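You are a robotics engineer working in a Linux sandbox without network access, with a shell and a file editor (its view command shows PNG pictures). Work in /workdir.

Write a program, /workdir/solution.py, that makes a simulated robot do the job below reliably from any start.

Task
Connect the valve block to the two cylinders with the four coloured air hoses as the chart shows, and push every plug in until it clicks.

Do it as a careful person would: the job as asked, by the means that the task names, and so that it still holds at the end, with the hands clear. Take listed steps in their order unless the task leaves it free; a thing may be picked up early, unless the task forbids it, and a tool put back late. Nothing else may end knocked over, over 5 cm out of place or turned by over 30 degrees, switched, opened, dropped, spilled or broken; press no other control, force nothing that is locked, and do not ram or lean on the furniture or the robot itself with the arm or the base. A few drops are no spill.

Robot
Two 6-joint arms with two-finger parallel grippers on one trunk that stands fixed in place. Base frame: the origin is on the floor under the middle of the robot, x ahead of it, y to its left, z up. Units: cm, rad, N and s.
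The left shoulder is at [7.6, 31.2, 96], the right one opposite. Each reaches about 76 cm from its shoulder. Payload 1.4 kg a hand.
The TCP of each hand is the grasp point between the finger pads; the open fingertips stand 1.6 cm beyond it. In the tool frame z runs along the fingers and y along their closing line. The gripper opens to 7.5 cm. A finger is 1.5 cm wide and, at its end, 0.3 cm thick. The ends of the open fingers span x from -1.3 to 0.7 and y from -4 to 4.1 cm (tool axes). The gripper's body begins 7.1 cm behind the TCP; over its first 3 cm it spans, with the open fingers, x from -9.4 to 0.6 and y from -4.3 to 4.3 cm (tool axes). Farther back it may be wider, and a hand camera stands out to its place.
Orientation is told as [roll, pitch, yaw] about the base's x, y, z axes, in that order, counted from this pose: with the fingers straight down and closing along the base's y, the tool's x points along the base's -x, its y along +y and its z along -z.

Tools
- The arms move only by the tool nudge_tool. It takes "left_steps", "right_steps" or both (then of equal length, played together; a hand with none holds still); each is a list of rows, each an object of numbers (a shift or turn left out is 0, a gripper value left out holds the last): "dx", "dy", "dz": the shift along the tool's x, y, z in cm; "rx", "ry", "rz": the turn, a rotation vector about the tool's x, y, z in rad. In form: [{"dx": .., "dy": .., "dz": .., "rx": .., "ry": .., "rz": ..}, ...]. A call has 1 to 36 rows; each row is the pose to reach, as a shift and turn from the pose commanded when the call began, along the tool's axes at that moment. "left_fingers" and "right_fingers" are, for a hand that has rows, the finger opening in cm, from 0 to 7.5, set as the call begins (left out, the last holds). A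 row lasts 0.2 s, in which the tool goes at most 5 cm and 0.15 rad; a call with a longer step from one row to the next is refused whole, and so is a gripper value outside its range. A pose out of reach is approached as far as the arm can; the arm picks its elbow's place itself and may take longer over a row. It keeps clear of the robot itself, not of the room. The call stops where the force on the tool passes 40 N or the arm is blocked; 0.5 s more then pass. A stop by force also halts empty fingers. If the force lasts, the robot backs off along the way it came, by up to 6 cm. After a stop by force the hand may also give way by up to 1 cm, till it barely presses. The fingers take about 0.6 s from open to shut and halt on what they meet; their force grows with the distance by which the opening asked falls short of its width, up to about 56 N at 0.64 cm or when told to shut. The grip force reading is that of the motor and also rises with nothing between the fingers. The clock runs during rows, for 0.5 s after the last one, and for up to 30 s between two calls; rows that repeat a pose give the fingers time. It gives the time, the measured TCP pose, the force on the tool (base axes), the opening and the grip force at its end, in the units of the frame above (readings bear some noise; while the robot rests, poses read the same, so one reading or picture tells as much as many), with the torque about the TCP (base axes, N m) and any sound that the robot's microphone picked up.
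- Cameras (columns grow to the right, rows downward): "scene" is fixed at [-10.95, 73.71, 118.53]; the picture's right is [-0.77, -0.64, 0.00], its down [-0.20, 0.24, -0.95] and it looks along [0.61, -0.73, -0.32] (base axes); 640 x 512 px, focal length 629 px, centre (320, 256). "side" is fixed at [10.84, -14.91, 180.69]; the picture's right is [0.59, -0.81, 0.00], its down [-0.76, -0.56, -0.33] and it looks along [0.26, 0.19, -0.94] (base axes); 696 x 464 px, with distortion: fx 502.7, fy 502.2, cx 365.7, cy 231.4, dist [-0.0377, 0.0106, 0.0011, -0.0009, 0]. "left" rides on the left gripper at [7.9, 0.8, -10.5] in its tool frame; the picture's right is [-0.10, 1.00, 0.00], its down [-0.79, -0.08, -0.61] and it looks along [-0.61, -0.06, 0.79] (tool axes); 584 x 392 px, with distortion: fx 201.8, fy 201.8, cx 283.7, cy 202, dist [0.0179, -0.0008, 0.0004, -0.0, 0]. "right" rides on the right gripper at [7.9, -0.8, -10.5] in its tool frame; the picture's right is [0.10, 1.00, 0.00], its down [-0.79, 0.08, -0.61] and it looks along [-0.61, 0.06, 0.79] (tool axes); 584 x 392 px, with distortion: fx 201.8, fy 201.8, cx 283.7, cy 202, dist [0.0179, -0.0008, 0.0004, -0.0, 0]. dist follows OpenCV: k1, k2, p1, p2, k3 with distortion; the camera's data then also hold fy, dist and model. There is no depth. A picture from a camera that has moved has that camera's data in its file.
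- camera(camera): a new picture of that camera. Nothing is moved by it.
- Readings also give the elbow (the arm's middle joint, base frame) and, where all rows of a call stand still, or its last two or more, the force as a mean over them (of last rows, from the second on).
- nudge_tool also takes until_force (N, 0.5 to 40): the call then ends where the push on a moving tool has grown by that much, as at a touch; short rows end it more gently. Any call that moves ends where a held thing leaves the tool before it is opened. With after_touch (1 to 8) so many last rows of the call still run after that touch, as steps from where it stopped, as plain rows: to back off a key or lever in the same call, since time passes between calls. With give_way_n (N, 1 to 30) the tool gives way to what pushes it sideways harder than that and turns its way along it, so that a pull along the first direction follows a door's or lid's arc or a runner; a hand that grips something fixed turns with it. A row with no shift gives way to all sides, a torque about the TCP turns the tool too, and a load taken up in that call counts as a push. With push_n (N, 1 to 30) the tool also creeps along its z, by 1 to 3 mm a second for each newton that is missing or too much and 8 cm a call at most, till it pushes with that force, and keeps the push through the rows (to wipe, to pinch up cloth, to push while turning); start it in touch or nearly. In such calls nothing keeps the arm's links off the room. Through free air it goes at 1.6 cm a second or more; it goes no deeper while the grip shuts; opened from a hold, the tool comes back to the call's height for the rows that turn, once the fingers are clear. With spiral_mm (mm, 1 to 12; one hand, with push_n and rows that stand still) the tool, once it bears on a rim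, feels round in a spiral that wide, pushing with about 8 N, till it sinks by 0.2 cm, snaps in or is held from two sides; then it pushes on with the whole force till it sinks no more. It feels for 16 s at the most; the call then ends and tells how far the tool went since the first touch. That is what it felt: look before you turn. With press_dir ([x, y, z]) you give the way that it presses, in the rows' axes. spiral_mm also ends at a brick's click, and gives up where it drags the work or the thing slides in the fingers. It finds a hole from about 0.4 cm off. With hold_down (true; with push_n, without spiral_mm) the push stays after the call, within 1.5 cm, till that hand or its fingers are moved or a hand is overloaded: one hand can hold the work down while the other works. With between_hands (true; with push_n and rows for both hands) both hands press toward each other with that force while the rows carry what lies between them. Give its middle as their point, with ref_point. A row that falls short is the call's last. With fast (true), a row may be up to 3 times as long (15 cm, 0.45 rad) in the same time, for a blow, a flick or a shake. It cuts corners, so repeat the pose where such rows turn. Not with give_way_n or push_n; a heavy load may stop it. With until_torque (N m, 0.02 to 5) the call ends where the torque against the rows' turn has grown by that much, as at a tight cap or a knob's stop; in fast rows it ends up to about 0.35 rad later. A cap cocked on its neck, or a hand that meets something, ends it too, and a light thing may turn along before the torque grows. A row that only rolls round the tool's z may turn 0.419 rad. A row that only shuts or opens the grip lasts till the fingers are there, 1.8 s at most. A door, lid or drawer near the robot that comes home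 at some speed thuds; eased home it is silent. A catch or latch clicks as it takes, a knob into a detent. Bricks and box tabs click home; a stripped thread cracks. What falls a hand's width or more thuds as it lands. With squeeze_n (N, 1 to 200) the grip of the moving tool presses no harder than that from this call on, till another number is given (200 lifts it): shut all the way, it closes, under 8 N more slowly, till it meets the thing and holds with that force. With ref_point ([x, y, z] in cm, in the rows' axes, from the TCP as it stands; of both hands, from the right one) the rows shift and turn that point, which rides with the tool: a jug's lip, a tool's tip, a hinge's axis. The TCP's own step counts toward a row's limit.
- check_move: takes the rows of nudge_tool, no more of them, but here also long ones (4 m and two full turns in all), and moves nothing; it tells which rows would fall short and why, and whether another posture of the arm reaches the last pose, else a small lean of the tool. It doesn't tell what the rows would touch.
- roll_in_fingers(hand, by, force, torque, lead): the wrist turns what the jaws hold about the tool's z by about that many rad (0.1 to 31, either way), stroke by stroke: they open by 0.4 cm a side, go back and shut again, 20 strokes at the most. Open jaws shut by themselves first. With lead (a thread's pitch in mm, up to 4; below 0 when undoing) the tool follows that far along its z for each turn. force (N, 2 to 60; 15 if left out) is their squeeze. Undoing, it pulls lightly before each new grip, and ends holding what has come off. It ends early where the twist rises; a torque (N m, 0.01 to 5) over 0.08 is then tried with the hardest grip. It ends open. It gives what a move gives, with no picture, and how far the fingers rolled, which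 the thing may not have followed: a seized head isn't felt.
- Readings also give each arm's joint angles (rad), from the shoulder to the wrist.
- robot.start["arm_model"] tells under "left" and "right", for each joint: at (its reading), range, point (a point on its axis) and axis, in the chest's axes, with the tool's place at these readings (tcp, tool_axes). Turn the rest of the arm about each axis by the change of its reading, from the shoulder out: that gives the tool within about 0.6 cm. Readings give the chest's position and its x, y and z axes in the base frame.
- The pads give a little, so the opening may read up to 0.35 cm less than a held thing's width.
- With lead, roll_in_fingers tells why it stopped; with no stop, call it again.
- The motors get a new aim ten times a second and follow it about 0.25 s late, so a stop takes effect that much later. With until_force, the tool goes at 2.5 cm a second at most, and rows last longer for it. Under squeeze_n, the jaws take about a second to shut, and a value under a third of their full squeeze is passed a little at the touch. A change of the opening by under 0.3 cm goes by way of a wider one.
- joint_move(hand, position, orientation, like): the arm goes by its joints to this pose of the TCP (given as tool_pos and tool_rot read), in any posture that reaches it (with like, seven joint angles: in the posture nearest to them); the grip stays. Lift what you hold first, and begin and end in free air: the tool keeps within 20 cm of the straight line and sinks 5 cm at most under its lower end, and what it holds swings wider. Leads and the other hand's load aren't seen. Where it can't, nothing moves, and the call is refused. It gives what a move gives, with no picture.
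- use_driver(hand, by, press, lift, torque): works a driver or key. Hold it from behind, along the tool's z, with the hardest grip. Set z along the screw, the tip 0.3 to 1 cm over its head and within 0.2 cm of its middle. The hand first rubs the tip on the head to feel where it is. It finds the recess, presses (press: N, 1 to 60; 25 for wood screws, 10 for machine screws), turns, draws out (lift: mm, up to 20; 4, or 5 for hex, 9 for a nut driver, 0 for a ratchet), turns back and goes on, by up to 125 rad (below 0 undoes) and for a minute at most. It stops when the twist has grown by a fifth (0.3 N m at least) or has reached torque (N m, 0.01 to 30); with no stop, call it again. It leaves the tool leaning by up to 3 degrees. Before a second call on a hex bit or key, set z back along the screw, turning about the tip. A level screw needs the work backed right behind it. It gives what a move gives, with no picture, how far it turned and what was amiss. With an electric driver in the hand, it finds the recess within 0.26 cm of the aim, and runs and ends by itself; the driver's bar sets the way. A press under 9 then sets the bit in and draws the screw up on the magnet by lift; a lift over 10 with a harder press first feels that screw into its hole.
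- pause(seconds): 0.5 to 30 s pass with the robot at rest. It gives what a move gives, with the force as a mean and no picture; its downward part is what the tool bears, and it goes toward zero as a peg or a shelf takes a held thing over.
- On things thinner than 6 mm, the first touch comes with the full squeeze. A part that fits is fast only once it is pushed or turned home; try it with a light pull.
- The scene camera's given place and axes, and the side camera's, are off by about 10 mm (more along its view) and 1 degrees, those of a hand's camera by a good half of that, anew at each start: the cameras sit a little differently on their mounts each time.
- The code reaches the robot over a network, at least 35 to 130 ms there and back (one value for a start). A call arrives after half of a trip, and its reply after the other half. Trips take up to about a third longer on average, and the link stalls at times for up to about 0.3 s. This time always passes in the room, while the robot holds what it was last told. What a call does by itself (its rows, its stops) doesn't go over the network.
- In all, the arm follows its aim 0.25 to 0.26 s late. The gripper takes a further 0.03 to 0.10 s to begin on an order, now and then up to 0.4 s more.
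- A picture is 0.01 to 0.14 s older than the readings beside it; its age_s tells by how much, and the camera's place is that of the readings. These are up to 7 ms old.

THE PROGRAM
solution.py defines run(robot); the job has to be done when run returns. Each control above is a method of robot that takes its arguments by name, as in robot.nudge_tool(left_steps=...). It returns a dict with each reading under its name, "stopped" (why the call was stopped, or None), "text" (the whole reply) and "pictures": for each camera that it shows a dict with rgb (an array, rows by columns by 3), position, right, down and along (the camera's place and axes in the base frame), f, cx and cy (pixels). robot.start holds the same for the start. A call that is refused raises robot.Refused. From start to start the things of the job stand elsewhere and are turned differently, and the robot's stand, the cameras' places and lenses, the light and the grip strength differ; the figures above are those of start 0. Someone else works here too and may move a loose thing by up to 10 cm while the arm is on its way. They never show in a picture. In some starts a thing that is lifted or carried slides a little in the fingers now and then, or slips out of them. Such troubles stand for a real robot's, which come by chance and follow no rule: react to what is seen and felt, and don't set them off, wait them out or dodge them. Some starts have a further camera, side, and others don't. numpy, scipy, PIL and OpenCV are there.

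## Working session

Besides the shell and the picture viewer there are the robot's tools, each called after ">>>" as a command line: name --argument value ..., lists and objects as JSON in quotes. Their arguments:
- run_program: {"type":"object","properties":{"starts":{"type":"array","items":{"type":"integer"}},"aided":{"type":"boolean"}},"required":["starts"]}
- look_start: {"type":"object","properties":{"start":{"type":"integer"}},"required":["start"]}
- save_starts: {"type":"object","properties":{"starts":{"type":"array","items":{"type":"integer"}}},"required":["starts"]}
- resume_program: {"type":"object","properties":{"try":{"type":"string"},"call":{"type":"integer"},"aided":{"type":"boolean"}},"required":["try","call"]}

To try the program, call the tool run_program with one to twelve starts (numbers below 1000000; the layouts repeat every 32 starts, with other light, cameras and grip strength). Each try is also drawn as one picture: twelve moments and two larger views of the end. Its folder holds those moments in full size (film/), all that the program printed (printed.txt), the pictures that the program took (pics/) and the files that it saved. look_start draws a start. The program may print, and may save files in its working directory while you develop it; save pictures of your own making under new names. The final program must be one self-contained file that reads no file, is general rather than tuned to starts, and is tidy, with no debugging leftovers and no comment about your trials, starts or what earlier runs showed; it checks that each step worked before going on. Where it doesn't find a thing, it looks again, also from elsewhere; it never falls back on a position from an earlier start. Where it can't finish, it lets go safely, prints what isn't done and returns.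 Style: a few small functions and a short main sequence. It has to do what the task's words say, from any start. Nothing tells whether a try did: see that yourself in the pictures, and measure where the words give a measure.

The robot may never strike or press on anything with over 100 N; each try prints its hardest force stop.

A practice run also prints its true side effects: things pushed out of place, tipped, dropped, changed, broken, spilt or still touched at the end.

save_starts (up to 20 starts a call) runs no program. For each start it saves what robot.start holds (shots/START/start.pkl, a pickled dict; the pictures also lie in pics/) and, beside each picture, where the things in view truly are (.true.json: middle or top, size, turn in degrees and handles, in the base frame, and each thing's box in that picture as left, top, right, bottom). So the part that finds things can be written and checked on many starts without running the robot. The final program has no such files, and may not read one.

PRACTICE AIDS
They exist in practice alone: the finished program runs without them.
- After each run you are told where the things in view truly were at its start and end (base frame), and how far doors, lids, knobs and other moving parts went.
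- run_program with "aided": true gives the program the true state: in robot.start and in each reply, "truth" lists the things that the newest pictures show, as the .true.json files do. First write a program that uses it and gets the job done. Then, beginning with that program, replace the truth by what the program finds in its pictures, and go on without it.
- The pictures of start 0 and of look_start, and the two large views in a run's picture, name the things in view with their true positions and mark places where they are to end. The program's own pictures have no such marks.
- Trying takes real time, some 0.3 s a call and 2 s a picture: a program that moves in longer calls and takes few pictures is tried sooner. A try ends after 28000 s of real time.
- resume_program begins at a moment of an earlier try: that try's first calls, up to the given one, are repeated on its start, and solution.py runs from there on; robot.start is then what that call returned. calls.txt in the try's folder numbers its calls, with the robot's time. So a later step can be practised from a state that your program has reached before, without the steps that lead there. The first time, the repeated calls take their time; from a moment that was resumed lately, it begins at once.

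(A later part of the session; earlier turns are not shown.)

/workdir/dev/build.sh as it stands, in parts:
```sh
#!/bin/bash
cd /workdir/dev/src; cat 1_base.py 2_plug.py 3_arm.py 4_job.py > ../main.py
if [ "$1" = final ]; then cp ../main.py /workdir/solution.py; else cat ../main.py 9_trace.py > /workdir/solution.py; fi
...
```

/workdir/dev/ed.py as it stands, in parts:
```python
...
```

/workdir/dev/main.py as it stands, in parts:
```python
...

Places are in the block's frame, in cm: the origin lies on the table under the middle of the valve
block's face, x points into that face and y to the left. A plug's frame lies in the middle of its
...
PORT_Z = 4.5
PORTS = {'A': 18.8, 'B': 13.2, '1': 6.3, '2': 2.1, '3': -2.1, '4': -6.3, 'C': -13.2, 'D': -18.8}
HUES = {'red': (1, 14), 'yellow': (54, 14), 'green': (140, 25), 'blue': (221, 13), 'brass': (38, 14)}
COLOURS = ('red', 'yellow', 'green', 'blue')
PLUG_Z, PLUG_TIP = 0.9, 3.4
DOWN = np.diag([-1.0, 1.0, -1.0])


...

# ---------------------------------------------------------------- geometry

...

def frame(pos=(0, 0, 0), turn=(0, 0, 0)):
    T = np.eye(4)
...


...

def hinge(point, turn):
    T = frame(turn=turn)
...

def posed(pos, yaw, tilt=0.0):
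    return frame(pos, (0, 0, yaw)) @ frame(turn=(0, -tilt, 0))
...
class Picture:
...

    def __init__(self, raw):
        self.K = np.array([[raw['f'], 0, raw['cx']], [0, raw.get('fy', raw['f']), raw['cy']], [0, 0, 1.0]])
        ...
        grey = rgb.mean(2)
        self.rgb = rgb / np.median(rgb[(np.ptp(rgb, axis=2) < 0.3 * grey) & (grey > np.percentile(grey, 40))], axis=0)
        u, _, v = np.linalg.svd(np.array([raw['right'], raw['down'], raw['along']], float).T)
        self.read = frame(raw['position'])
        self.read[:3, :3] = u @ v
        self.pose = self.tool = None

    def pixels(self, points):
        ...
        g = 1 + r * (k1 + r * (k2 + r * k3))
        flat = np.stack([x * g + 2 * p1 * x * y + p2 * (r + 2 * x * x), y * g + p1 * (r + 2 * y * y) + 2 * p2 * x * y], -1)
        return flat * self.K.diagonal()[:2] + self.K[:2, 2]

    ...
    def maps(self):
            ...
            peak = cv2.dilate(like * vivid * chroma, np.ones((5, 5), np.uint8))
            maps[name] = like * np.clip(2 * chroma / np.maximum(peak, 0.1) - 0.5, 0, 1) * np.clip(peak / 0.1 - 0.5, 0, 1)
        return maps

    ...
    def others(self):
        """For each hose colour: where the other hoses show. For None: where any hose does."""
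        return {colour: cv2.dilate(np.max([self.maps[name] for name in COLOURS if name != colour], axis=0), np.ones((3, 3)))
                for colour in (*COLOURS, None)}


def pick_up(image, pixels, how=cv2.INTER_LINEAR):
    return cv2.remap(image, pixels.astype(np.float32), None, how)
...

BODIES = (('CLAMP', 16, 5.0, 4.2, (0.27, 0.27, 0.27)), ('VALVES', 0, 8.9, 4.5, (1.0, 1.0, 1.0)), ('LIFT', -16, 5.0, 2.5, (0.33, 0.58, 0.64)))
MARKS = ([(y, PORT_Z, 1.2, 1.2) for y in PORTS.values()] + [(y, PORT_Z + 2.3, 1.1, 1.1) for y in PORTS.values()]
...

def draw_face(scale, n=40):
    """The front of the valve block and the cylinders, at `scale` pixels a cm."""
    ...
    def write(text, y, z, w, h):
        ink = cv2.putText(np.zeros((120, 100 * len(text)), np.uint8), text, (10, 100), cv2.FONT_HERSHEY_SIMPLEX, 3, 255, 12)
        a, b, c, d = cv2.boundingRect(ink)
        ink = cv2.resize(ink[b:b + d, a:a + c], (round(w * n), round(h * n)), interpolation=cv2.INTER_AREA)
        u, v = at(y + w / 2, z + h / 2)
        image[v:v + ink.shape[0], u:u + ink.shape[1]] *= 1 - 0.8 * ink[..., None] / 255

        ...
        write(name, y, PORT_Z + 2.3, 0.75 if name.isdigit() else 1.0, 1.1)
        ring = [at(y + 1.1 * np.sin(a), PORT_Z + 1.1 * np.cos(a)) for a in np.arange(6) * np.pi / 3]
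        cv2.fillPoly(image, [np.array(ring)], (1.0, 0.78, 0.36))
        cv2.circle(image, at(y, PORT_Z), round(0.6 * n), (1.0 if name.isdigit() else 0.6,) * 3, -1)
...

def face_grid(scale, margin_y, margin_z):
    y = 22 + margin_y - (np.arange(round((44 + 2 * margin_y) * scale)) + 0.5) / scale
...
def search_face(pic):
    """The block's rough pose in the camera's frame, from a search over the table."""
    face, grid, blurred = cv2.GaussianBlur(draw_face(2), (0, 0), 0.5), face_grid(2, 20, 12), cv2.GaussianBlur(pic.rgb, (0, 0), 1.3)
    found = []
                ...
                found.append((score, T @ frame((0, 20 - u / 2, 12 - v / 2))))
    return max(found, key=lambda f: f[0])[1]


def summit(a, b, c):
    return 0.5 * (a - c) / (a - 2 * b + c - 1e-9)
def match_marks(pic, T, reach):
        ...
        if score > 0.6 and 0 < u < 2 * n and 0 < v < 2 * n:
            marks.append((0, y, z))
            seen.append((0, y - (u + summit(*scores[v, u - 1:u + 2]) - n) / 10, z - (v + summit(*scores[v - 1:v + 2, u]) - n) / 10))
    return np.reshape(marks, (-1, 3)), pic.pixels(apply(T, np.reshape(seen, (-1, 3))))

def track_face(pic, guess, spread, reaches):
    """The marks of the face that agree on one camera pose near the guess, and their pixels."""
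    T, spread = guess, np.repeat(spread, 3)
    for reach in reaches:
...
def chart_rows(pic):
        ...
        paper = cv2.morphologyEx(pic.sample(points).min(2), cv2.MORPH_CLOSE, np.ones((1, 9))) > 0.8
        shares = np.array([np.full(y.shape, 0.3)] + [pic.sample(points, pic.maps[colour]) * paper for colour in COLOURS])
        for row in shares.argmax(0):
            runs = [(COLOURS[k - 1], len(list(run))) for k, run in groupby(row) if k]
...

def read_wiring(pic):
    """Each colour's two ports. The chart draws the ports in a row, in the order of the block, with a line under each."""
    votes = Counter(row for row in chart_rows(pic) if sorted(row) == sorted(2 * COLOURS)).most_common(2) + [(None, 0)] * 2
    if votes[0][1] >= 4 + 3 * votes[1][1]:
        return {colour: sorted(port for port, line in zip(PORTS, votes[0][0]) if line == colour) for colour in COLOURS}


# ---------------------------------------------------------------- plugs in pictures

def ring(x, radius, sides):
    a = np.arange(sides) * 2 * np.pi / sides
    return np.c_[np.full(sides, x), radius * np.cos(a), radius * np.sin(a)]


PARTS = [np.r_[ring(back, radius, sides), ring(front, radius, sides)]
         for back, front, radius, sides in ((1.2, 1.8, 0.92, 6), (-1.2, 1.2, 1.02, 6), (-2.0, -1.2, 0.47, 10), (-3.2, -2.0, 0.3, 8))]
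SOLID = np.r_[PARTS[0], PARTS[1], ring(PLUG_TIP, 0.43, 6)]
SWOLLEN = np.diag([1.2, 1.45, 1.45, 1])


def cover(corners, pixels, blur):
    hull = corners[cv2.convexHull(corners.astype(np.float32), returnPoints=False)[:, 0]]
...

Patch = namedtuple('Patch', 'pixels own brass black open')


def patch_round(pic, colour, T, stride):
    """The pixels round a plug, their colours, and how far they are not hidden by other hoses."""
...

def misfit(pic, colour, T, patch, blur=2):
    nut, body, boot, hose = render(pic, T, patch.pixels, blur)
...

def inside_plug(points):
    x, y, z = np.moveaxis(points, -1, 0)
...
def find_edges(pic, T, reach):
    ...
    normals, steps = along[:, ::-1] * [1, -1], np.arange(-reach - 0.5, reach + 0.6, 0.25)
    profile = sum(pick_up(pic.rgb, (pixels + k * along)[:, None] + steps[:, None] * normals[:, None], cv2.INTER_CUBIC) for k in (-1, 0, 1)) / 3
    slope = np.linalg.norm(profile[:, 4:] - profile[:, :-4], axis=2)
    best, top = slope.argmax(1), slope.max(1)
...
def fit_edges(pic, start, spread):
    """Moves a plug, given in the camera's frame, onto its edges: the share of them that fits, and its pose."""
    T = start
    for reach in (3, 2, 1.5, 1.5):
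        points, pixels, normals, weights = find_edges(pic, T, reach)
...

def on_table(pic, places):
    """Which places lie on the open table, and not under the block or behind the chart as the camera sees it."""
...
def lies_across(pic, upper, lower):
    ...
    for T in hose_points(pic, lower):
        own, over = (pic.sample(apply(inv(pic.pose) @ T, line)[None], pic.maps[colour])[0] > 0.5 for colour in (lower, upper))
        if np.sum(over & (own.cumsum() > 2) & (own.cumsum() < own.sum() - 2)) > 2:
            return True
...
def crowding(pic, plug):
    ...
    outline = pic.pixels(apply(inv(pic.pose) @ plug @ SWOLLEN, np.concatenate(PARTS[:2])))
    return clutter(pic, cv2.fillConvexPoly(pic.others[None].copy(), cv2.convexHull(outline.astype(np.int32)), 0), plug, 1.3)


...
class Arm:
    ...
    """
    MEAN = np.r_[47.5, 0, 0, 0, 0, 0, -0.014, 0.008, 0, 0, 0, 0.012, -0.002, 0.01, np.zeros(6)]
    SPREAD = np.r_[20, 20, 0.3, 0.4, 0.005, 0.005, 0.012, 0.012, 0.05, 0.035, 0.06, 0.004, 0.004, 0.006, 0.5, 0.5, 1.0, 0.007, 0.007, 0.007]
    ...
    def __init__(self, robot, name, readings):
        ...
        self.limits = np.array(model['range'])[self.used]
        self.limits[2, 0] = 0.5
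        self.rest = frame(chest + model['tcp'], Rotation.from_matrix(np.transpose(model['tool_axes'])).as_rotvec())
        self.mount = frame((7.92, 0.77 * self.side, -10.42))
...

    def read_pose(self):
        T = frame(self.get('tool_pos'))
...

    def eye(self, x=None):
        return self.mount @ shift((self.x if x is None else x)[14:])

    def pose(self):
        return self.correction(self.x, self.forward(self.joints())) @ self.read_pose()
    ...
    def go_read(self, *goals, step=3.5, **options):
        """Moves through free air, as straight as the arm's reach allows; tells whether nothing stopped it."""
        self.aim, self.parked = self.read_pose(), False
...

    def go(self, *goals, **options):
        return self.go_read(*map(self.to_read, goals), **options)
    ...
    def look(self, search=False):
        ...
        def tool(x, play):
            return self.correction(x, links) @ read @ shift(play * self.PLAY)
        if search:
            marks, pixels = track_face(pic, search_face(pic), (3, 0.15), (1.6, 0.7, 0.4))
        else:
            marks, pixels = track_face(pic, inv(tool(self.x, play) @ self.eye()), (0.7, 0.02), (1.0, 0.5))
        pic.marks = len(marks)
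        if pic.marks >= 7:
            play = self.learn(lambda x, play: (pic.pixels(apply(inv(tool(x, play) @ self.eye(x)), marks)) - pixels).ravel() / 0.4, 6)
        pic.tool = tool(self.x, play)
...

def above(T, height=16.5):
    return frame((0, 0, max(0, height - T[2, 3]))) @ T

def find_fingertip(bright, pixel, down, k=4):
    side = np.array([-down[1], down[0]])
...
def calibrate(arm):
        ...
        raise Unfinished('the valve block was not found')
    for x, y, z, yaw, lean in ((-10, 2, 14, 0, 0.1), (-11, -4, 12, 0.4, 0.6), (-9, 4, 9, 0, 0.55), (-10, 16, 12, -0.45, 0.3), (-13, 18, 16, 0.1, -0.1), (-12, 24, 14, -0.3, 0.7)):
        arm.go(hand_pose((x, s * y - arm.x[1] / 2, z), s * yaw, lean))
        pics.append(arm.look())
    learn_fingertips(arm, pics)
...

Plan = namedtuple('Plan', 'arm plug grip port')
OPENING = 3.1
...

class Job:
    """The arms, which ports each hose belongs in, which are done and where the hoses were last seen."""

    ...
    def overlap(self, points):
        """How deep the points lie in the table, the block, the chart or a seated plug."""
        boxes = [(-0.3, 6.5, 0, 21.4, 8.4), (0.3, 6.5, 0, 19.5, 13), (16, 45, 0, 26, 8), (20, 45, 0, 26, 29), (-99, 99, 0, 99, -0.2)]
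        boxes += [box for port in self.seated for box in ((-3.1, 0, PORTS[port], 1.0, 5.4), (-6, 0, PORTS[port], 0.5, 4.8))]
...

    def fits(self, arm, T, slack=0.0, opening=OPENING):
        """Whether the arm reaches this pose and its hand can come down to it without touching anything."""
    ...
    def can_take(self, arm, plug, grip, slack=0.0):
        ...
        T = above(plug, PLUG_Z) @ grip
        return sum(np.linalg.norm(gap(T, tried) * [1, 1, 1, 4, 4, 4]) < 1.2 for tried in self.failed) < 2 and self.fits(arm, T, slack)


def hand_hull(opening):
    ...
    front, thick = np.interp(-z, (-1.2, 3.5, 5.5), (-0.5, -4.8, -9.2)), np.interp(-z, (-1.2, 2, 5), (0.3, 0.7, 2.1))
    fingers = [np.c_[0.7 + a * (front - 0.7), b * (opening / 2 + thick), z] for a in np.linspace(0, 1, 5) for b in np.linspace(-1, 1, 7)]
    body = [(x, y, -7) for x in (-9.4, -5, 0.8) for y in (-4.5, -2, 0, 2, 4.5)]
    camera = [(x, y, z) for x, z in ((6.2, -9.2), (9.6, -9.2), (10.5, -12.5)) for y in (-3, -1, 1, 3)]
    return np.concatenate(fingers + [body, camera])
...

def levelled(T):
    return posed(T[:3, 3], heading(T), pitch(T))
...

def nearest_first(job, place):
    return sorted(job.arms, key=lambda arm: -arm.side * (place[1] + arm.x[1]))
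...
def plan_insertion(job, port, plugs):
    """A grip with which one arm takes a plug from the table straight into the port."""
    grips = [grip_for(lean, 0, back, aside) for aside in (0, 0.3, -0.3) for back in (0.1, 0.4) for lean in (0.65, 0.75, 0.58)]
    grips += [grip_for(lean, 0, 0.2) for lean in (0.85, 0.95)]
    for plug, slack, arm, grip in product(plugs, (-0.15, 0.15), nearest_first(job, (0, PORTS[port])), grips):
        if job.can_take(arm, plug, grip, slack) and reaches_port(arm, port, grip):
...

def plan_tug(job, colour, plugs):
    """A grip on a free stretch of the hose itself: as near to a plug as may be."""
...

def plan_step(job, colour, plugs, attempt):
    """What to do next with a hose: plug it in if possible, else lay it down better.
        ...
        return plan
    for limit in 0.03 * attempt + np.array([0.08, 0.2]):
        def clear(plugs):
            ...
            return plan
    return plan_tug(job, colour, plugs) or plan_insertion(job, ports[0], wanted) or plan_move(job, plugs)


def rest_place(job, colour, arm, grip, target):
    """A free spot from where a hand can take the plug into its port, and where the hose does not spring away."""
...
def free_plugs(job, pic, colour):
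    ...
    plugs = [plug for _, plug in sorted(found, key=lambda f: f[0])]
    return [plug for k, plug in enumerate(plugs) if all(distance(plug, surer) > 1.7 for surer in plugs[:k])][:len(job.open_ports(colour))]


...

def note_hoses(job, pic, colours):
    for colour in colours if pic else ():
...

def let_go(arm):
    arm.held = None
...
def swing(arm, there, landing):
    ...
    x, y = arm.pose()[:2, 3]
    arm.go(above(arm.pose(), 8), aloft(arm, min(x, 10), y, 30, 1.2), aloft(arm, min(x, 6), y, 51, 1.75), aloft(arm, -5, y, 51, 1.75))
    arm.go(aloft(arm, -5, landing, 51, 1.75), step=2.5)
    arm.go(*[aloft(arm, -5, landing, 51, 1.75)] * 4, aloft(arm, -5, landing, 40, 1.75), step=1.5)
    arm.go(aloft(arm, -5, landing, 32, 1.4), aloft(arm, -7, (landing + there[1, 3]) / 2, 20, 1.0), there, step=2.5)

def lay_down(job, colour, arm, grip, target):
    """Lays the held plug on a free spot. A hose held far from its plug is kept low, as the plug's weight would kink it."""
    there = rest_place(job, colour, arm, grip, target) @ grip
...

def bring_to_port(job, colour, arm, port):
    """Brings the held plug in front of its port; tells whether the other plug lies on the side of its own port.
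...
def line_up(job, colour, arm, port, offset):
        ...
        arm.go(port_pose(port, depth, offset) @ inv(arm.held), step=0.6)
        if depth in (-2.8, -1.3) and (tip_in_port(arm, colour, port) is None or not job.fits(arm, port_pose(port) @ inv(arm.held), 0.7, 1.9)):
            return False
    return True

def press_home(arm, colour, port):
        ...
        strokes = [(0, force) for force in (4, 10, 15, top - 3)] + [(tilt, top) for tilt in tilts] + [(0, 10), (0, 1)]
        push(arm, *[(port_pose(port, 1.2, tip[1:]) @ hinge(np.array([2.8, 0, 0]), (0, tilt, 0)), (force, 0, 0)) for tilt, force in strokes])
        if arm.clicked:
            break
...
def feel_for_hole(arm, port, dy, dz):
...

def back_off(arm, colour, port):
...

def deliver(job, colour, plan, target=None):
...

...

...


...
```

```bash
cd /workdir/dev; cat > q.py <<'E'
from ed import Ed
def doc(e, head, text, indent='    '):
    e.rep(head + '\n', head + '\n' + indent + '"""' + text + '"""\n')

e=Ed('1_base.py')
e.rep('''Places are in the block's frame, in cm''','''Each arm finds the block with its hand camera and learns its own errors from the block's markings.
Then, hose by hose, a plug is picked up, measured in the fingers, lined up with its port and pushed
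until it clicks. The widest hoses come first, so that the short ones end on top.

Places are in the block's frame, in cm''')
e.rep('''PORTS = {'A': 18.8, 'B': 13.2, '1': 6.3, '2': 2.1, '3': -2.1, '4': -6.3, 'C': -13.2, 'D': -18.8}
HUES = {'red': (1, 14), 'yellow': (54, 14), 'green': (140, 25), 'blue': (221, 13), 'brass': (38, 14)}
COLOURS = ('red', 'yellow', 'green', 'blue')
PLUG_Z, PLUG_TIP = 0.9, 3.4
DOWN = np.diag([-1.0, 1.0, -1.0])
''','''PORTS = {'A': 18.8, 'B': 13.2, '1': 6.3, '2': 2.1, '3': -2.1, '4': -6.3, 'C': -13.2, 'D': -18.8}  # y on the face
HUES = {'red': (1, 14), 'yellow': (54, 14), 'green': (140, 25), 'blue': (221, 13), 'brass': (38, 14)}  # middle, width
COLOURS = ('red', 'yellow', 'green', 'blue')
PLUG_Z = 0.9  # height of the axis of a plug that lies on the table
PLUG_TIP = 3.4
DOWN = np.diag([-1.0, 1.0, -1.0])  # the tool's axes with the fingers straight down
''')
doc(e,'def frame(pos=(0, 0, 0), turn=(0, 0, 0)):','A pose as a 4 by 4 matrix, from a place and a rotation vector.')
doc(e,'def hinge(point, turn):','A turn about an axis through a point.')
doc(e,'def posed(pos, yaw, tilt=0.0):','A pose whose x axis heads towards `yaw` and rises by `tilt`.')
e.rep('''        self.rgb = rgb / np.median(rgb[(np.ptp(rgb, axis=2) < 0.3 * grey) & (grey > np.percentile(grey, 40))], axis=0)
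''','''        neutral = (np.ptp(rgb, axis=2) < 0.3 * grey) & (grey > np.percentile(grey, 40))
        self.rgb = rgb / np.median(rgb[neutral], axis=0)
''')
e.rep("        self.pose = self.tool = None\n","        self.pose, self.tool, self.marks = None, None, 0\n")
e.rep('''        flat = np.stack([x * g + 2 * p1 * x * y + p2 * (r + 2 * x * x), y * g + p1 * (r + 2 * y * y) + 2 * p2 * x * y], -1)
        return flat * self''','''        u = x * g + 2 * p1 * x * y + p2 * (r + 2 * x * x)
        v = y * g + p1 * (r + 2 * y * y) + 2 * p2 * x * y
        return np.stack([u, v], -1) * self''')
e.rep('''            maps[name] = like * np.clip(2 * chroma / np.maximum(peak, 0.1) - 0.5, 0, 1) * np.clip(peak / 0.1 - 0.5, 0, 1)
''','''            share = np.clip(2 * chroma / np.maximum(peak, 0.1) - 0.5, 0, 1)
            maps[name] = like * share * np.clip(peak / 0.1 - 0.5, 0, 1)
''')
e.rep('''        return {colour: cv2.dilate(np.max([self.maps[name] for name in COLOURS if name != colour], axis=0), np.ones((3, 3)))
                for colour in (*COLOURS, None)}
''','''        return {own: cv2.dilate(np.max([self.maps[name] for name in COLOURS if name != own], axis=0), np.ones((3, 3)))
                for own in (*COLOURS, None)}
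''')
doc(e,'def pick_up(image, pixels, how=cv2.INTER_LINEAR):',"An image's values at a two-dimensional array of pixel positions.")
e.sub("BODIES = (","MARKS = ",'''# name, y of the middle, half the width, width of the lettering, colour
BODIES = (('CLAMP', 16, 5.0, 4.2, (0.27, 0.27, 0.27)),
          ('VALVES', 0, 8.9, 4.5, (1.0, 1.0, 1.0)),
          ('LIFT', -16, 5.0, 2.5, (0.33, 0.58, 0.64)))
# y, z, half the width and half the height of the ports, their labels and pieces of the name plates
''')
e.rep('''        ink = cv2.putText(np.zeros((120, 100 * len(text)), np.uint8), text, (10, 100), cv2.FONT_HERSHEY_SIMPLEX, 3, 255, 12)
        a, b, c, d = cv2.boundingRect(ink)
        ink = cv2.resize(ink[b:b + d, a:a + c], (round(w * n), round(h * n)), interpolation=cv2.INTER_AREA)
        u, v = at(y + w / 2, z + h / 2)
''','''        ink, (u, v) = lettering(text, round(w * n), round(h * n)), at(y + w / 2, z + h / 2)
''')
e.rep('''def draw_face(scale, n=40):''','''def lettering(text, width, height):
    """The ink of a text that fills so many pixels."""
    ink = np.zeros((120, 100 * len(text)), np.uint8)
    cv2.putText(ink, text, (10, 100), cv2.FONT_HERSHEY_SIMPLEX, 3, 255, 12)
    u, v, w, h = cv2.boundingRect(ink)
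    return cv2.resize(ink[v:v + h, u:u + w], (width, height), interpolation=cv2.INTER_AREA)


def draw_face(scale, n=40):''')
e.rep('''        ring = [at(''','''        nut = [at(''')
e.rep("[np.array(ring)]","[np.array(nut)]")
doc(e,'def face_grid(scale, margin_y, margin_z):',"The point on the face's plane for each pixel of its drawing, with a margin round it.")
e.sub("    face, grid, blurred =","    return max(found",'''    face, grid = cv2.GaussianBlur(draw_face(2), (0, 0), 0.5), face_grid(2, 20, 12)
    blurred, found = cv2.GaussianBlur(pic.rgb, (0, 0), 1.3), []
    for x, yaw, roll in product(np.arange(41, 66, 1.5), np.radians(range(-20, 21, 5)), np.radians(range(-6, 7, 3))):
        T = inv(pic.read) @ frame((x, 0, TABLE), (roll, 0, yaw))
        scores = cv2.matchTemplate(pic.sample(apply(T, grid), blurred), face, cv2.TM_CCOEFF_NORMED)
        _, score, _, (u, v) = cv2.minMaxLoc(scores)
        found.append((score, T @ frame((0, 20 - u / 2, 12 - v / 2))))
''')
doc(e,'def summit(a, b, c):','Where the parabola through three values peaks, counted from the middle one.')
e.rep('''            marks.append((0, y, z))
            seen.append((0, y - (u + summit(*scores[v, u - 1:u + 2]) - n) / 10, z - (v + summit(*scores[v - 1:v + 2, u]) - n) / 10))
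''','''            du, dv = u + summit(*scores[v, u - 1:u + 2]) - n, v + summit(*scores[v - 1:v + 2, u]) - n
            marks.append((0, y, z))
            seen.append((0, y - du / 10, z - dv / 10))
''')
e.sub("    T, spread = guess, np.repeat","# ------",'''    def errors(z):
        return pic.pixels(apply(shift(z * spread) @ guess, marks)) - pixels
    z, spread = np.zeros(6), np.repeat(spread, 3)
    for reach in reaches:
        marks, pixels = match_marks(pic, shift(z * spread) @ guess, reach)
        if len(marks) < 4:
            return marks, pixels
        z, _ = solve(lambda z: errors(z) / (0.4 + reach / 2), 6, 15, trust=1.5)
    good = np.linalg.norm(errors(z), axis=1) < 1.3
    return marks[good], pixels[good]


''')
e.rep('''        shares = np.array([np.full(y.shape, 0.3)] + [pic.sample(points, pic.maps[colour]) * paper for colour in COLOURS])
        for row in shares.argmax(0):''','''        shares = [np.full(y.shape, 0.3)] + [pic.sample(points, pic.maps[colour]) * paper for colour in COLOURS]
        for row in np.argmax(shares, axis=0):''')
e.s=e.s[:e.s.index("def read_wiring")]+'''def read_wiring(pic):
    """Each colour's two ports, or None if the picture leaves a doubt.

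    The chart draws the ports in a row, in the order of the block, with a coloured line under each.
    """
    votes = Counter(row for row in chart_rows(pic) if sorted(row) == sorted(2 * COLOURS))
    (lines, count), (_, rival) = (votes.most_common(2) + [(None, 0)] * 2)[:2]
    if count >= 4 + 3 * rival:
        return {colour: sorted(port for port, line in zip(PORTS, lines) if line == colour) for colour in COLOURS}


'''
e.save()

e=Ed('2_plug.py')
doc(e,'def ring(x, radius, sides):','The corners of a regular polygon round the x axis.')
e.sub("PARTS = [","SOLID",'''def prism(back, front, radius, sides):
    return np.r_[ring(back, radius, sides), ring(front, radius, sides)]


# the brass nut, the coloured body, the black boot and the start of the hose
PARTS = [prism(1.2, 1.8, 0.92, 6), prism(-1.2, 1.2, 1.02, 6), prism(-2.0, -1.2, 0.47, 10), prism(-3.2, -2.0, 0.3, 8)]
''')
e.rep('''SWOLLEN = np.diag([1.2, 1.45, 1.45, 1])
''','''SWOLLEN = np.diag([1.2, 1.45, 1.45, 1])

Patch = namedtuple('Patch', 'pixels own brass black open')
''')
e.rep('''Patch = namedtuple('Patch', 'pixels own brass black open')


def patch_round''','def patch_round')
doc(e,'def cover(corners, pixels, blur):',"The share of each pixel that lies within the corners' outline.")
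doc(e,'def misfit(pic, colour, T, patch, blur=2):',"How the pixels' colours differ from those of a plug at T. Brass cannot be told from yellow.")
doc(e,'def inside_plug(points):',"Which points, given in a plug's frame, lie within it.")
e.rep('''    profile = sum(pick_up(pic.rgb, (pixels + k * along)[:, None] + steps[:, None] * normals[:, None], cv2.INTER_CUBIC) for k in (-1, 0, 1)) / 3
''','''    across = pixels[:, None] + steps[:, None] * normals[:, None]
    profile = sum(pick_up(pic.rgb, across + k * along[:, None], cv2.INTER_CUBIC) for k in (-1, 0, 1)) / 3
''')
e.sub("    T = start\n    for reach in (3, 2","def on_table",'''    def errors(z):
        return ((pic.pixels(apply(start @ shift(z * spread), points)) - pixels) * normals).sum(1)
    z = np.zeros(6)
    for reach in (3, 2, 1.5, 1.5):
        points, pixels, normals, weights = find_edges(pic, start @ shift(z * spread), reach)
        z, _ = solve(lambda z: errors(z)[:, None] / (0.2 * reach), 6, 10, trust=weights)
    return np.mean(weights * np.exp(-(errors(z) / 0.5) ** 2)), start @ shift(z * spread)


''')
e.rep('''        own, over = (pic.sample(apply(inv(pic.pose) @ T, line)[None], pic.maps[colour])[0] > 0.5 for colour in (lower, upper))
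''','''        stretch = apply(inv(pic.pose) @ T, line)[None]
        own, over = (pic.sample(stretch, pic.maps[colour])[0] > 0.5 for colour in (lower, upper))
''')
e.rep('''    return clutter(pic, cv2.fillConvexPoly(pic.others[None].copy(), cv2.convexHull(outline.astype(np.int32)), 0), plug, 1.3)
''','''    others = cv2.fillConvexPoly(pic.others[None].copy(), cv2.convexHull(outline.astype(np.int32)), 0)
    return clutter(pic, others, plug, 1.3)
''')
e.save()

e=Ed('3_arm.py')
e.sub("    MEAN = np.r_","    def __init__",'''    MEAN = np.r_[47.5, np.zeros(5), -0.014, 0.008, 0, 0, 0, 0.012, -0.002, 0.01, np.zeros(6)]
    SPREAD = np.r_[20, 20, 0.3, 0.4, 0.005, 0.005,
                   0.012, 0.012, 0.05, 0.035, 0.06, 0.004, 0.004, 0.006,
                   0.5, 0.5, 1.0, 0.007, 0.007, 0.007]
    PLAY = np.array([0.1, 0.1, 0.1, 0.004, 0.004, 0.004])  # what the estimate leaves open in any one pose
    STIFFNESS = np.array([8000, 8000, 8000, 1000, 1000, 1000])  # of the joints, in N cm a radian

''')
e.rep("        self.limits[2, 0] = 0.5\n","        self.limits[2, 0] = 0.5  # the elbow stays bent\n")
doc(e,'    def read_pose(self):',"The tool's pose in the base frame, as the motors read it.",'        ')
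doc(e,'    def eye(self, x=None):',"The camera's pose in the tool's frame.",'        ')
doc(e,'    def pose(self):',"The tool's true pose in the block's frame.",'        ')
doc(e,'    def go(self, *goals, **options):',"Moves through poses in the block's frame.",'        ')
e.rep('''"""Moves through free air, as straight as the arm's reach allows; tells whether nothing stopped it."""''','''"""Moves through poses in the base frame, in free air; tells whether nothing stopped the arm."""''')
e.rep('''            return self.correction(x, links) @ read @ shift(play * self.PLAY)
''','''            return self.correction(x, links) @ read @ shift(play * self.PLAY)

        def errors(x, play):
            return (pic.pixels(apply(inv(tool(x, play) @ self.eye(x)), marks)) - pixels).ravel() / 0.4
''')
e.rep("self.learn(lambda x, play: (pic.pixels(apply(inv(tool(x, play) @ self.eye(x)), marks)) - pixels).ravel() / 0.4, 6)","self.learn(errors, 6)")
doc(e,'def above(T, height=16.5):','A pose, raised to a height if it is lower; by default to one that clears the block.')
doc(e,'def find_fingertip(bright, pixel, down, k=4):','The end of the dark finger that points along `down` near a pixel, to a k-th of a pixel.')
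e.rep('''    for x, y, z, yaw, lean in ((-10, 2, 14, 0, 0.1), (-11, -4, 12, 0.4, 0.6), (-9, 4, 9, 0, 0.55), (-10, 16, 12, -0.45, 0.3), (-13, 18, 16, 0.1, -0.1), (-12, 24, 14, -0.3, 0.7)):
''','''    for x, y, z, yaw, lean in ((-10, 2, 14, 0, 0.1), (-11, -4, 12, 0.4, 0.6), (-9, 4, 9, 0, 0.55),
                               (-10, 16, 12, -0.45, 0.3), (-13, 18, 16, 0.1, -0.1), (-12, 24, 14, -0.3, 0.7)):
''')
e.save()

e=Ed('4_job.py')
e.sub("Plan = namedtuple","class Job",'''Plan = namedtuple('Plan', 'arm plug grip port')  # with no port, the plug is only laid elsewhere
OPENING = 3.1
DANGLE = 9  # how far to the side the other plug of a lifted hose comes down
LEANS = 0.3, 0.45, 0.6, 0.15, 0, 0.75, -0.2
TURNS = 0, 0.4, -0.4, 0.7, -0.7, np.pi, np.pi + 0.5, np.pi - 0.5
# least x, greatest x, y of the middle, half the width, height
OBSTACLES = [(-99, 99, 0, 99, -0.2),  # the table
             (-0.3, 6.5, 0, 21.4, 8.4), (0.3, 6.5, 0, 19.5, 13),  # the block and its controls
             (16, 45, 0, 26, 8), (20, 45, 0, 26, 29)]  # the chart


''')
e.rep('''"""The arms, which ports each hose belongs in, which are done and where the hoses were last seen."""''','''"""The arms, each hose's ports, the ports that are done, where hoses were last seen and where grips failed."""''')
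e.sub("        boxes = [(-0.3","    def fits",'''        boxes = OBSTACLES + [(-3.1, 0, PORTS[port], 1.0, 5.4) for port in self.seated]
        boxes += [(-6, 0, PORTS[port], 0.5, 4.8) for port in self.seated]
        x, y, z = points.T
        return max(np.min([x - x0, x1 - x, half - abs(y - middle), top - z], axis=0).max()
                   for x0, x1, middle, half, top in boxes)

''')
e.rep('''        return sum(np.linalg.norm(gap(T, tried) * [1, 1, 1, 4, 4, 4]) < 1.2 for tried in self.failed) < 2 and self.fits(arm, T, slack)
''','''        failures = sum(np.linalg.norm(gap(T, tried) * [1, 1, 1, 4, 4, 4]) < 1.2 for tried in self.failed)
        return failures < 2 and self.fits(arm, T, slack)
''')
e.rep('''    fingers = [np.c_[0.7 + a * (front - 0.7), b * (opening / 2 + thick), z] for a in np.linspace(0, 1, 5) for b in np.linspace(-1, 1, 7)]
''','''    fingers = [np.c_[0.7 + a * (front - 0.7), b * (opening / 2 + thick), z]
               for a in np.linspace(0, 1, 5) for b in np.linspace(-1, 1, 7)]
''')
doc(e,'def levelled(T):','A pose without its roll.')
doc(e,'def nearest_first(job, place):',"The arms, beginning with the one on a place's side.")
e.rep('''    grips = [grip_for(lean, 0, back, aside) for aside in (0, 0.3, -0.3) for back in (0.1, 0.4) for lean in (0.65, 0.75, 0.58)]
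''','''    grips = [grip_for(lean, 0, back, aside)
             for aside, back, lean in product((0, 0.3, -0.3), (0.1, 0.4), (0.65, 0.75, 0.58))]
''')
e.sub("def plan_tug(","def plan_step",'''def tug_spots(job, colour, plugs):
    """For each stretch of a hose: how ill it suits the fingers, its pose, and how far ahead its plug is."""
    pic, taken = job.picture, [PORTS[port] for port in job.wiring[colour] if port in job.seated]
    wishes = [(plug, plug @ frame((-4.5, 0, 0))) for plug in plugs]
    for point in hose_points(pic, colour):
        cost, ahead = abs(point[0, 3] + 14), 13
        if wishes:
            plug, wish = min(wishes, key=lambda pair: distance(pair[1], point))
            point = point @ frame(turn=(0, 0, np.pi * (gap(point, plug)[0] < 0)))
            cost = distance(wish, point) + abs(gap(plug, point)[1]) + abs(gap(point, plug)[1])
            ahead = distance(plug, point)
        seated_leg = point[0, 3] > -14 and any(abs(point[1, 3] - y) < 3 for y in taken)
        if ahead > 3.4:
            yield cost + 60 * clutter(pic, pic.others[None], point, 0.9) + 5 * seated_leg, point, ahead


def plan_tug(job, colour, plugs):
    """A grip on a free stretch of the hose itself: as near to a plug as may be."""
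    options = [(cost + 5 * abs(turn), point @ frame((ahead, 0, 0.4)), ahead, turn)
               for cost, point, ahead in tug_spots(job, colour, plugs) for turn in TURNS[:6]]
    for (_, plug, ahead, turn), lean in product(sorted(options, key=lambda option: option[0]), LEANS[:5]):
        grip = hand_pose((-ahead, 0, 0.5), turn, lean)
        for arm in nearest_first(job, plug[:2, 3]):
            if job.can_take(arm, plug, grip):
                return Plan(arm, plug, grip, None)


''')
e.sub("    for limit in 0.03 * attempt","    return plan_tug(job, colour, plugs) or",'''
    def clear(some):
        return [plug for plug in some if len(ports) == 1 or crowding(job.picture, plug) < limit]
    for limit in 0.03 * attempt + np.array([0.08, 0.2]):
        if plan := plan_insertion(job, ports[0], clear(wanted)) or plan_move(job, clear(plugs)):
            return plan
''')
e.sub("def rest_place(","# -------",'''def free_places(job, colour, target):
    """Poses for a plug on the table, beginning with those near a target and clear of the other hoses."""
    def cost(place):
        others = job.picture.others[colour]
        under, beside = clutter(job.picture, others, place, 0, 3.2), clutter(job.picture, others, place, 3.2, 9)
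        off = np.hypot(*(place[:2, 3] - target)) + 8 * abs(heading(place))
        return off + 60 * under + 80 * beside * (abs(target[1]) > 22)
    places = [posed((target[0] + dx, target[1] + dy, PLUG_Z + 0.2), yaw)
              for dx, dy, yaw in product((0, -3, 4, 8), np.arange(-12, 12.1, 1.5), (0, -0.5, 0.5, -1.1, 1.1, -1.7, 1.7))]
    room = ring(4, 1, 6) * [1, 2, 1]
    return sorted((place for place in places if abs(place[1, 3]) < 50 and job.overlap(apply(place, room)) < 0), key=cost)


def rest_place(job, colour, arm, grip, target):
    """A free spot from where a hand can take the plug into its port, and where the hose does not spring away."""
    ports, ends = job.open_ports(colour), [PORTS[port] for port in job.wiring[colour]]
    takers = [taker for taker in job.arms if reaches_port(taker, ports[0], grip_for(0.75))]
    if len(ports) == 1:
        span = 2 * PORTS[ports[0]] - sum(ends)
        target = -3.2 - 0.2 * abs(span), PORTS[ports[0]] - 0.37 * span
    elif not target:
        target = (-4, 31 * arm.side) if arm in takers else (-8, np.mean(ends))
    for picky, place in product((True, False), free_places(job, colour, target)):
        if (place @ grip)[0, 3] > -19 and job.fits(arm, place @ grip):
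            if not picky or any(job.fits(taker, place @ grip_for(0.65)) for taker in takers):
                return place
    here = arm.pose() @ inv(grip)
    return posed((*here[:2, 3], PLUG_Z + 0.2), heading(here))


''')
e.rep('''    return [plug for k, plug in enumerate(plugs) if all(distance(plug, surer) > 1.7 for surer in plugs[:k])][:len(job.open_ports(colour))]
''','''    distinct = [plug for k, plug in enumerate(plugs) if all(distance(plug, surer) > 1.7 for surer in plugs[:k])]
    return distinct[:len(job.open_ports(colour))]
''')
doc(e,'def note_hoses(job, pic, colours):','Remembers where a picture shows free plugs of these colours.')
doc(e,'def let_go(arm):','Opens the fingers and draws the hand up and back.')
e.rep('''    arm.go(above(arm.pose(), 8), aloft(arm, min(x, 10), y, 30, 1.2), aloft(arm, min(x, 6), y, 51, 1.75), aloft(arm, -5, y, 51, 1.75))
    arm.go(aloft(arm, -5, landing, 51, 1.75), step=2.5)
    arm.go(*[aloft(arm, -5, landing, 51, 1.75)] * 4, aloft(arm, -5, landing, 40, 1.75), step=1.5)
''','''    rising = [aloft(arm, min(x, 10), y, 30, 1.2), aloft(arm, min(x, 6), y, 51, 1.75), aloft(arm, -5, y, 51, 1.75)]
    arm.go(above(arm.pose(), 8), *rising)
    over = aloft(arm, -5, landing, 51, 1.75)
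    arm.go(over, step=2.5)
    arm.go(*[over] * 4, aloft(arm, -5, landing, 40, 1.75), step=1.5)
''')
e.rep('''"""Lays the held plug on a free spot. A hose held far from its plug is kept low, as the plug's weight would kink it."""''','''"""Lays the held plug on a free spot. A hose held far from its plug stays low, or the plug's weight kinks it."""''')
e.rep('''        if depth in (-2.8, -1.3) and (tip_in_port(arm, colour, port) is None or not job.fits(arm, port_pose(port) @ inv(arm.held), 0.7, 1.9)):
            return False
''','''        if depth in (-2.8, -1.3):
            if tip_in_port(arm, colour, port) is None or not job.fits(arm, port_pose(port) @ inv(arm.held), 0.7, 1.9):
                return False
''')
e.rep('''        push(arm, *[(port_pose(port, 1.2, tip[1:]) @ hinge(np.array([2.8, 0, 0]), (0, tilt, 0)), (force, 0, 0)) for tilt, force in strokes])
''','''        home, mouth = port_pose(port, 1.2, tip[1:]), np.array([2.8, 0, 0])
        push(arm, *[(home @ hinge(mouth, (0, tilt, 0)), (force, 0, 0)) for tilt, force in strokes])
''')
e.sub("    stir = [(port_pose","def back_off",'''    angles = np.arange(10) * 2 * np.pi / 5
    stir = [(port_pose(port, 0.4, (dy, 0)), (4, 1.5 * np.sin(a), 1.5 * np.cos(a))) for a in angles]
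    settle = [(port_pose(port, 0.8, (dy, 0)), (force, 0, 0)) for force in (5, 5, 1)]
    return push(arm, (port_pose(port, 1.0, (dy, dz)), (0, 0, 0)), *stir, *settle)


''')
e.rep('''    plan = plan_move(job, [plug for plug in outer_first if crowding(job.picture, plug) < 0.08]) or plan_move(job, outer_first)
''','''    clear = [plug for plug in outer_first if crowding(job.picture, plug) < 0.08]
    plan = plan_move(job, clear) or plan_move(job, outer_first)
''')
doc(e,'def read_chart(job, arm):',"Views the chart from several places until it is read; gives each colour's two ports.")
e.rep("def read_chart(job, arm):","def read_chart(arm):")
e.rep("read_chart(job, arm)","read_chart(arm)")
doc(e,'def survey(job):','Each arm finds the block and looks over its side of the table; the first one reads the chart.')
e.rep('''        note_hoses(job, view(job, (0, 32 * arm.side), 20, [arm]), [colour for colour in COLOURS if colour not in job.seen])
''','''        pic = view(job, (0, 32 * arm.side), 20, [arm])
        note_hoses(job, pic, [colour for colour in COLOURS if colour not in job.seen])
''')
doc(e,'def withdraw(job):','Lets go of whatever is still held and takes both hands clear of the work.')
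e.rep("def deliver(job, colour, plan, target=None):","# ---------------------------------------------------------------- the job\n\ndef deliver(job, colour, plan, target=None):")
e.rep("def bring_to_port(","# ---------------------------------------------------------------- plugging in\n\ndef bring_to_port(")
e.save()
E
python3 q.py; ./build.sh final; awk 'length>120{print NR": "length": "$0}' main.py | cut -c1-200; wc -l main.py; grep -n -B3 "^# -----" main.py | grep -v "^--$" | cut -c1-90
```

```text
943: 121:               for dx, dy, yaw in product((0, -3, 4, 8), np.arange(-12, 12.1, 1.5), (0, -0.5, 0.5, -1.1, 1.1, -1.7, 1.7))]
945: 121:     return sorted((place for place in places if abs(place[1, 3]) < 50 and job.overlap(apply(place, room)) < 0), key=cost)
1397 main.py
34-    """What a hand holds has left its fingers, or is caught somewhere."""
35-
36-
37:# ---------------------------------------------------------------- geometry
127-    return z, information
128-
129-
130:# ---------------------------------------------------------------- pictures
192-    return cv2.remap(image, pixels.astype(np.float32), None, how)
193-
194-
195:# ---------------------------------------------------------------- the block's face
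297-    return marks[good], pixels[good]
298-
299-
300:# ---------------------------------------------------------------- the chart
323-        return {colour: sorted(port for port, line in zip(PORTS, lines) if line == col
324-
325-
326:# ---------------------------------------------------------------- plugs in pictures
516-    return clutter(pic, others, plug, 1.3)
517-
518-
519:# ---------------------------------------------------------------- an arm and its came
778-    learn_fingertips(arm, pics)
779-
780-
781:# ---------------------------------------------------------------- planning
962-    return posed((*here[:2, 3], PLUG_Z + 0.2), heading(here))
963-
964-
965:# ---------------------------------------------------------------- finding the plugs
1039-    return plug if error < 0.7 else None
1040-
1041-
1042:# ---------------------------------------------------------------- handling
1170-    job.seen[colour] = (arm.pose() @ inv(grip))[:2, 3]
1171-
1172-
1173:# ---------------------------------------------------------------- plugging in
1275-    return False
1276-
1277-
1278:# ---------------------------------------------------------------- the job
```

```bash
cd /workdir/dev; cat > q.py <<'E'
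from ed import Ed
e=Ed('4_job.py')
e.sub("    places = [posed((target[0] + dx","def rest_place",'''    offsets = product((0, -3, 4, 8), np.arange(-12, 12.1, 1.5), (0, -0.5, 0.5, -1.1, 1.1, -1.7, 1.7))
    places = [posed((target[0] + dx, target[1] + dy, PLUG_Z + 0.2), yaw) for dx, dy, yaw in offsets]
    room = ring(4, 1, 6) * [1, 2, 1]
    places = [place for place in places if abs(place[1, 3]) < 50 and job.overlap(apply(place, room)) < 0]
    return sorted(places, key=cost)


''')
e.save()
E
python3 q.py; ./build.sh; cp main.py keep/v7.py
cat > q.py <<'E'
import importlib.util, sys
from dbg import *
import main as new
sp=importlib.util.spec_from_file_location('old','keep/v6.py'); old=importlib.util.module_from_spec(sp); sp.loader.exec_module(old)
print(abs(old.FACE-new.FACE).max(), abs(old.Arm.MEAN-new.Arm.MEAN).max(), abs(old.Arm.SPREAD-new.Arm.SPREAD).max())
L=load((33,55))
def P(m,e):
    raw=dict(e['raw']); raw['rgb']=cv2.imread(e['file'])[...,::-1].copy()
    p=m.Picture(raw); p.pose=e['pose']; p.tool=e['tool']; return p
def both(f):
    a,b=f(old),f(new); return a,b
a,b=both(lambda m:m.search_face(P(m,L[0]))); print('search',abs(a-b).max())
a,b=both(lambda m:m.track_face(P(m,L[3]),inv(L[3]['pose']),(0.7,0.02),(1.0,0.5))); print('track',abs(a[1]-b[1]).max())
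e=[e for e in L if 'read_chart' in e['stack']][0]; print(both(lambda m:m.read_wiring(P(m,e))))
e=[e for e in L if e['held'] is not None and 'tip_in_port' in e['stack']][0]
def job(m):
    j=m.Job(Fake(55)); j.wiring={'red': '1B', 'yellow': '2D', 'blue': '3A', 'green': '4C'}
    for a in j.arms: a.x=[q for q in L if q['arm']==a.name][-1]['x']
    return j
def f(m):
    arm=job(m).arms[e['arm']=='right']; return m.fit_edges(P(m,e),inv(arm.eye())@e['held'],np.array([0.7,0.15,0.5,0.1,0.008,0.008]))
a,b=both(f); print('edges',a[0],b[0],abs(a[1]-b[1]).max())
for k in (20,64,138):
    def f(m):
        j=job(m); j.seated=['2'] if k>30 else []; j.picture=p=P(m,L[k]); plugs=m.free_plugs(j,p,'yellow'); t=m.plan_tug(j,'yellow',plugs); s=m.plan_step(j,'yellow',plugs,1)
        return np.r_[[x for pl in (t,s) if pl for x in np.r_[pl.plug.ravel(),pl.grip.ravel()]], m.rest_place(j,'yellow',j.arms[0],m.grip_for(.3),None).ravel(),[m.crowding(p,q) for q in plugs], m.lies_across(p,'green','yellow')]
    a,b=both(f); print(k,len(a),abs(a-b).max())
E
python3 q.py
```

```text
0.0 0.0 0.0
search 0.0
track 0.0
({'red': ['1', 'B'], 'yellow': ['2', 'D'], 'green': ['4', 'C'], 'blue': ['3', 'A']}, {'red': ['1', 'B'], 'yellow': ['2', 'D'], 'green': ['4', 'C'], 'blue': ['3', 'A']})
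edges 0.5676327031346806 0.5676327031346806 0.0
20 83 0.0
64 82 0.0
138 82 0.0
```

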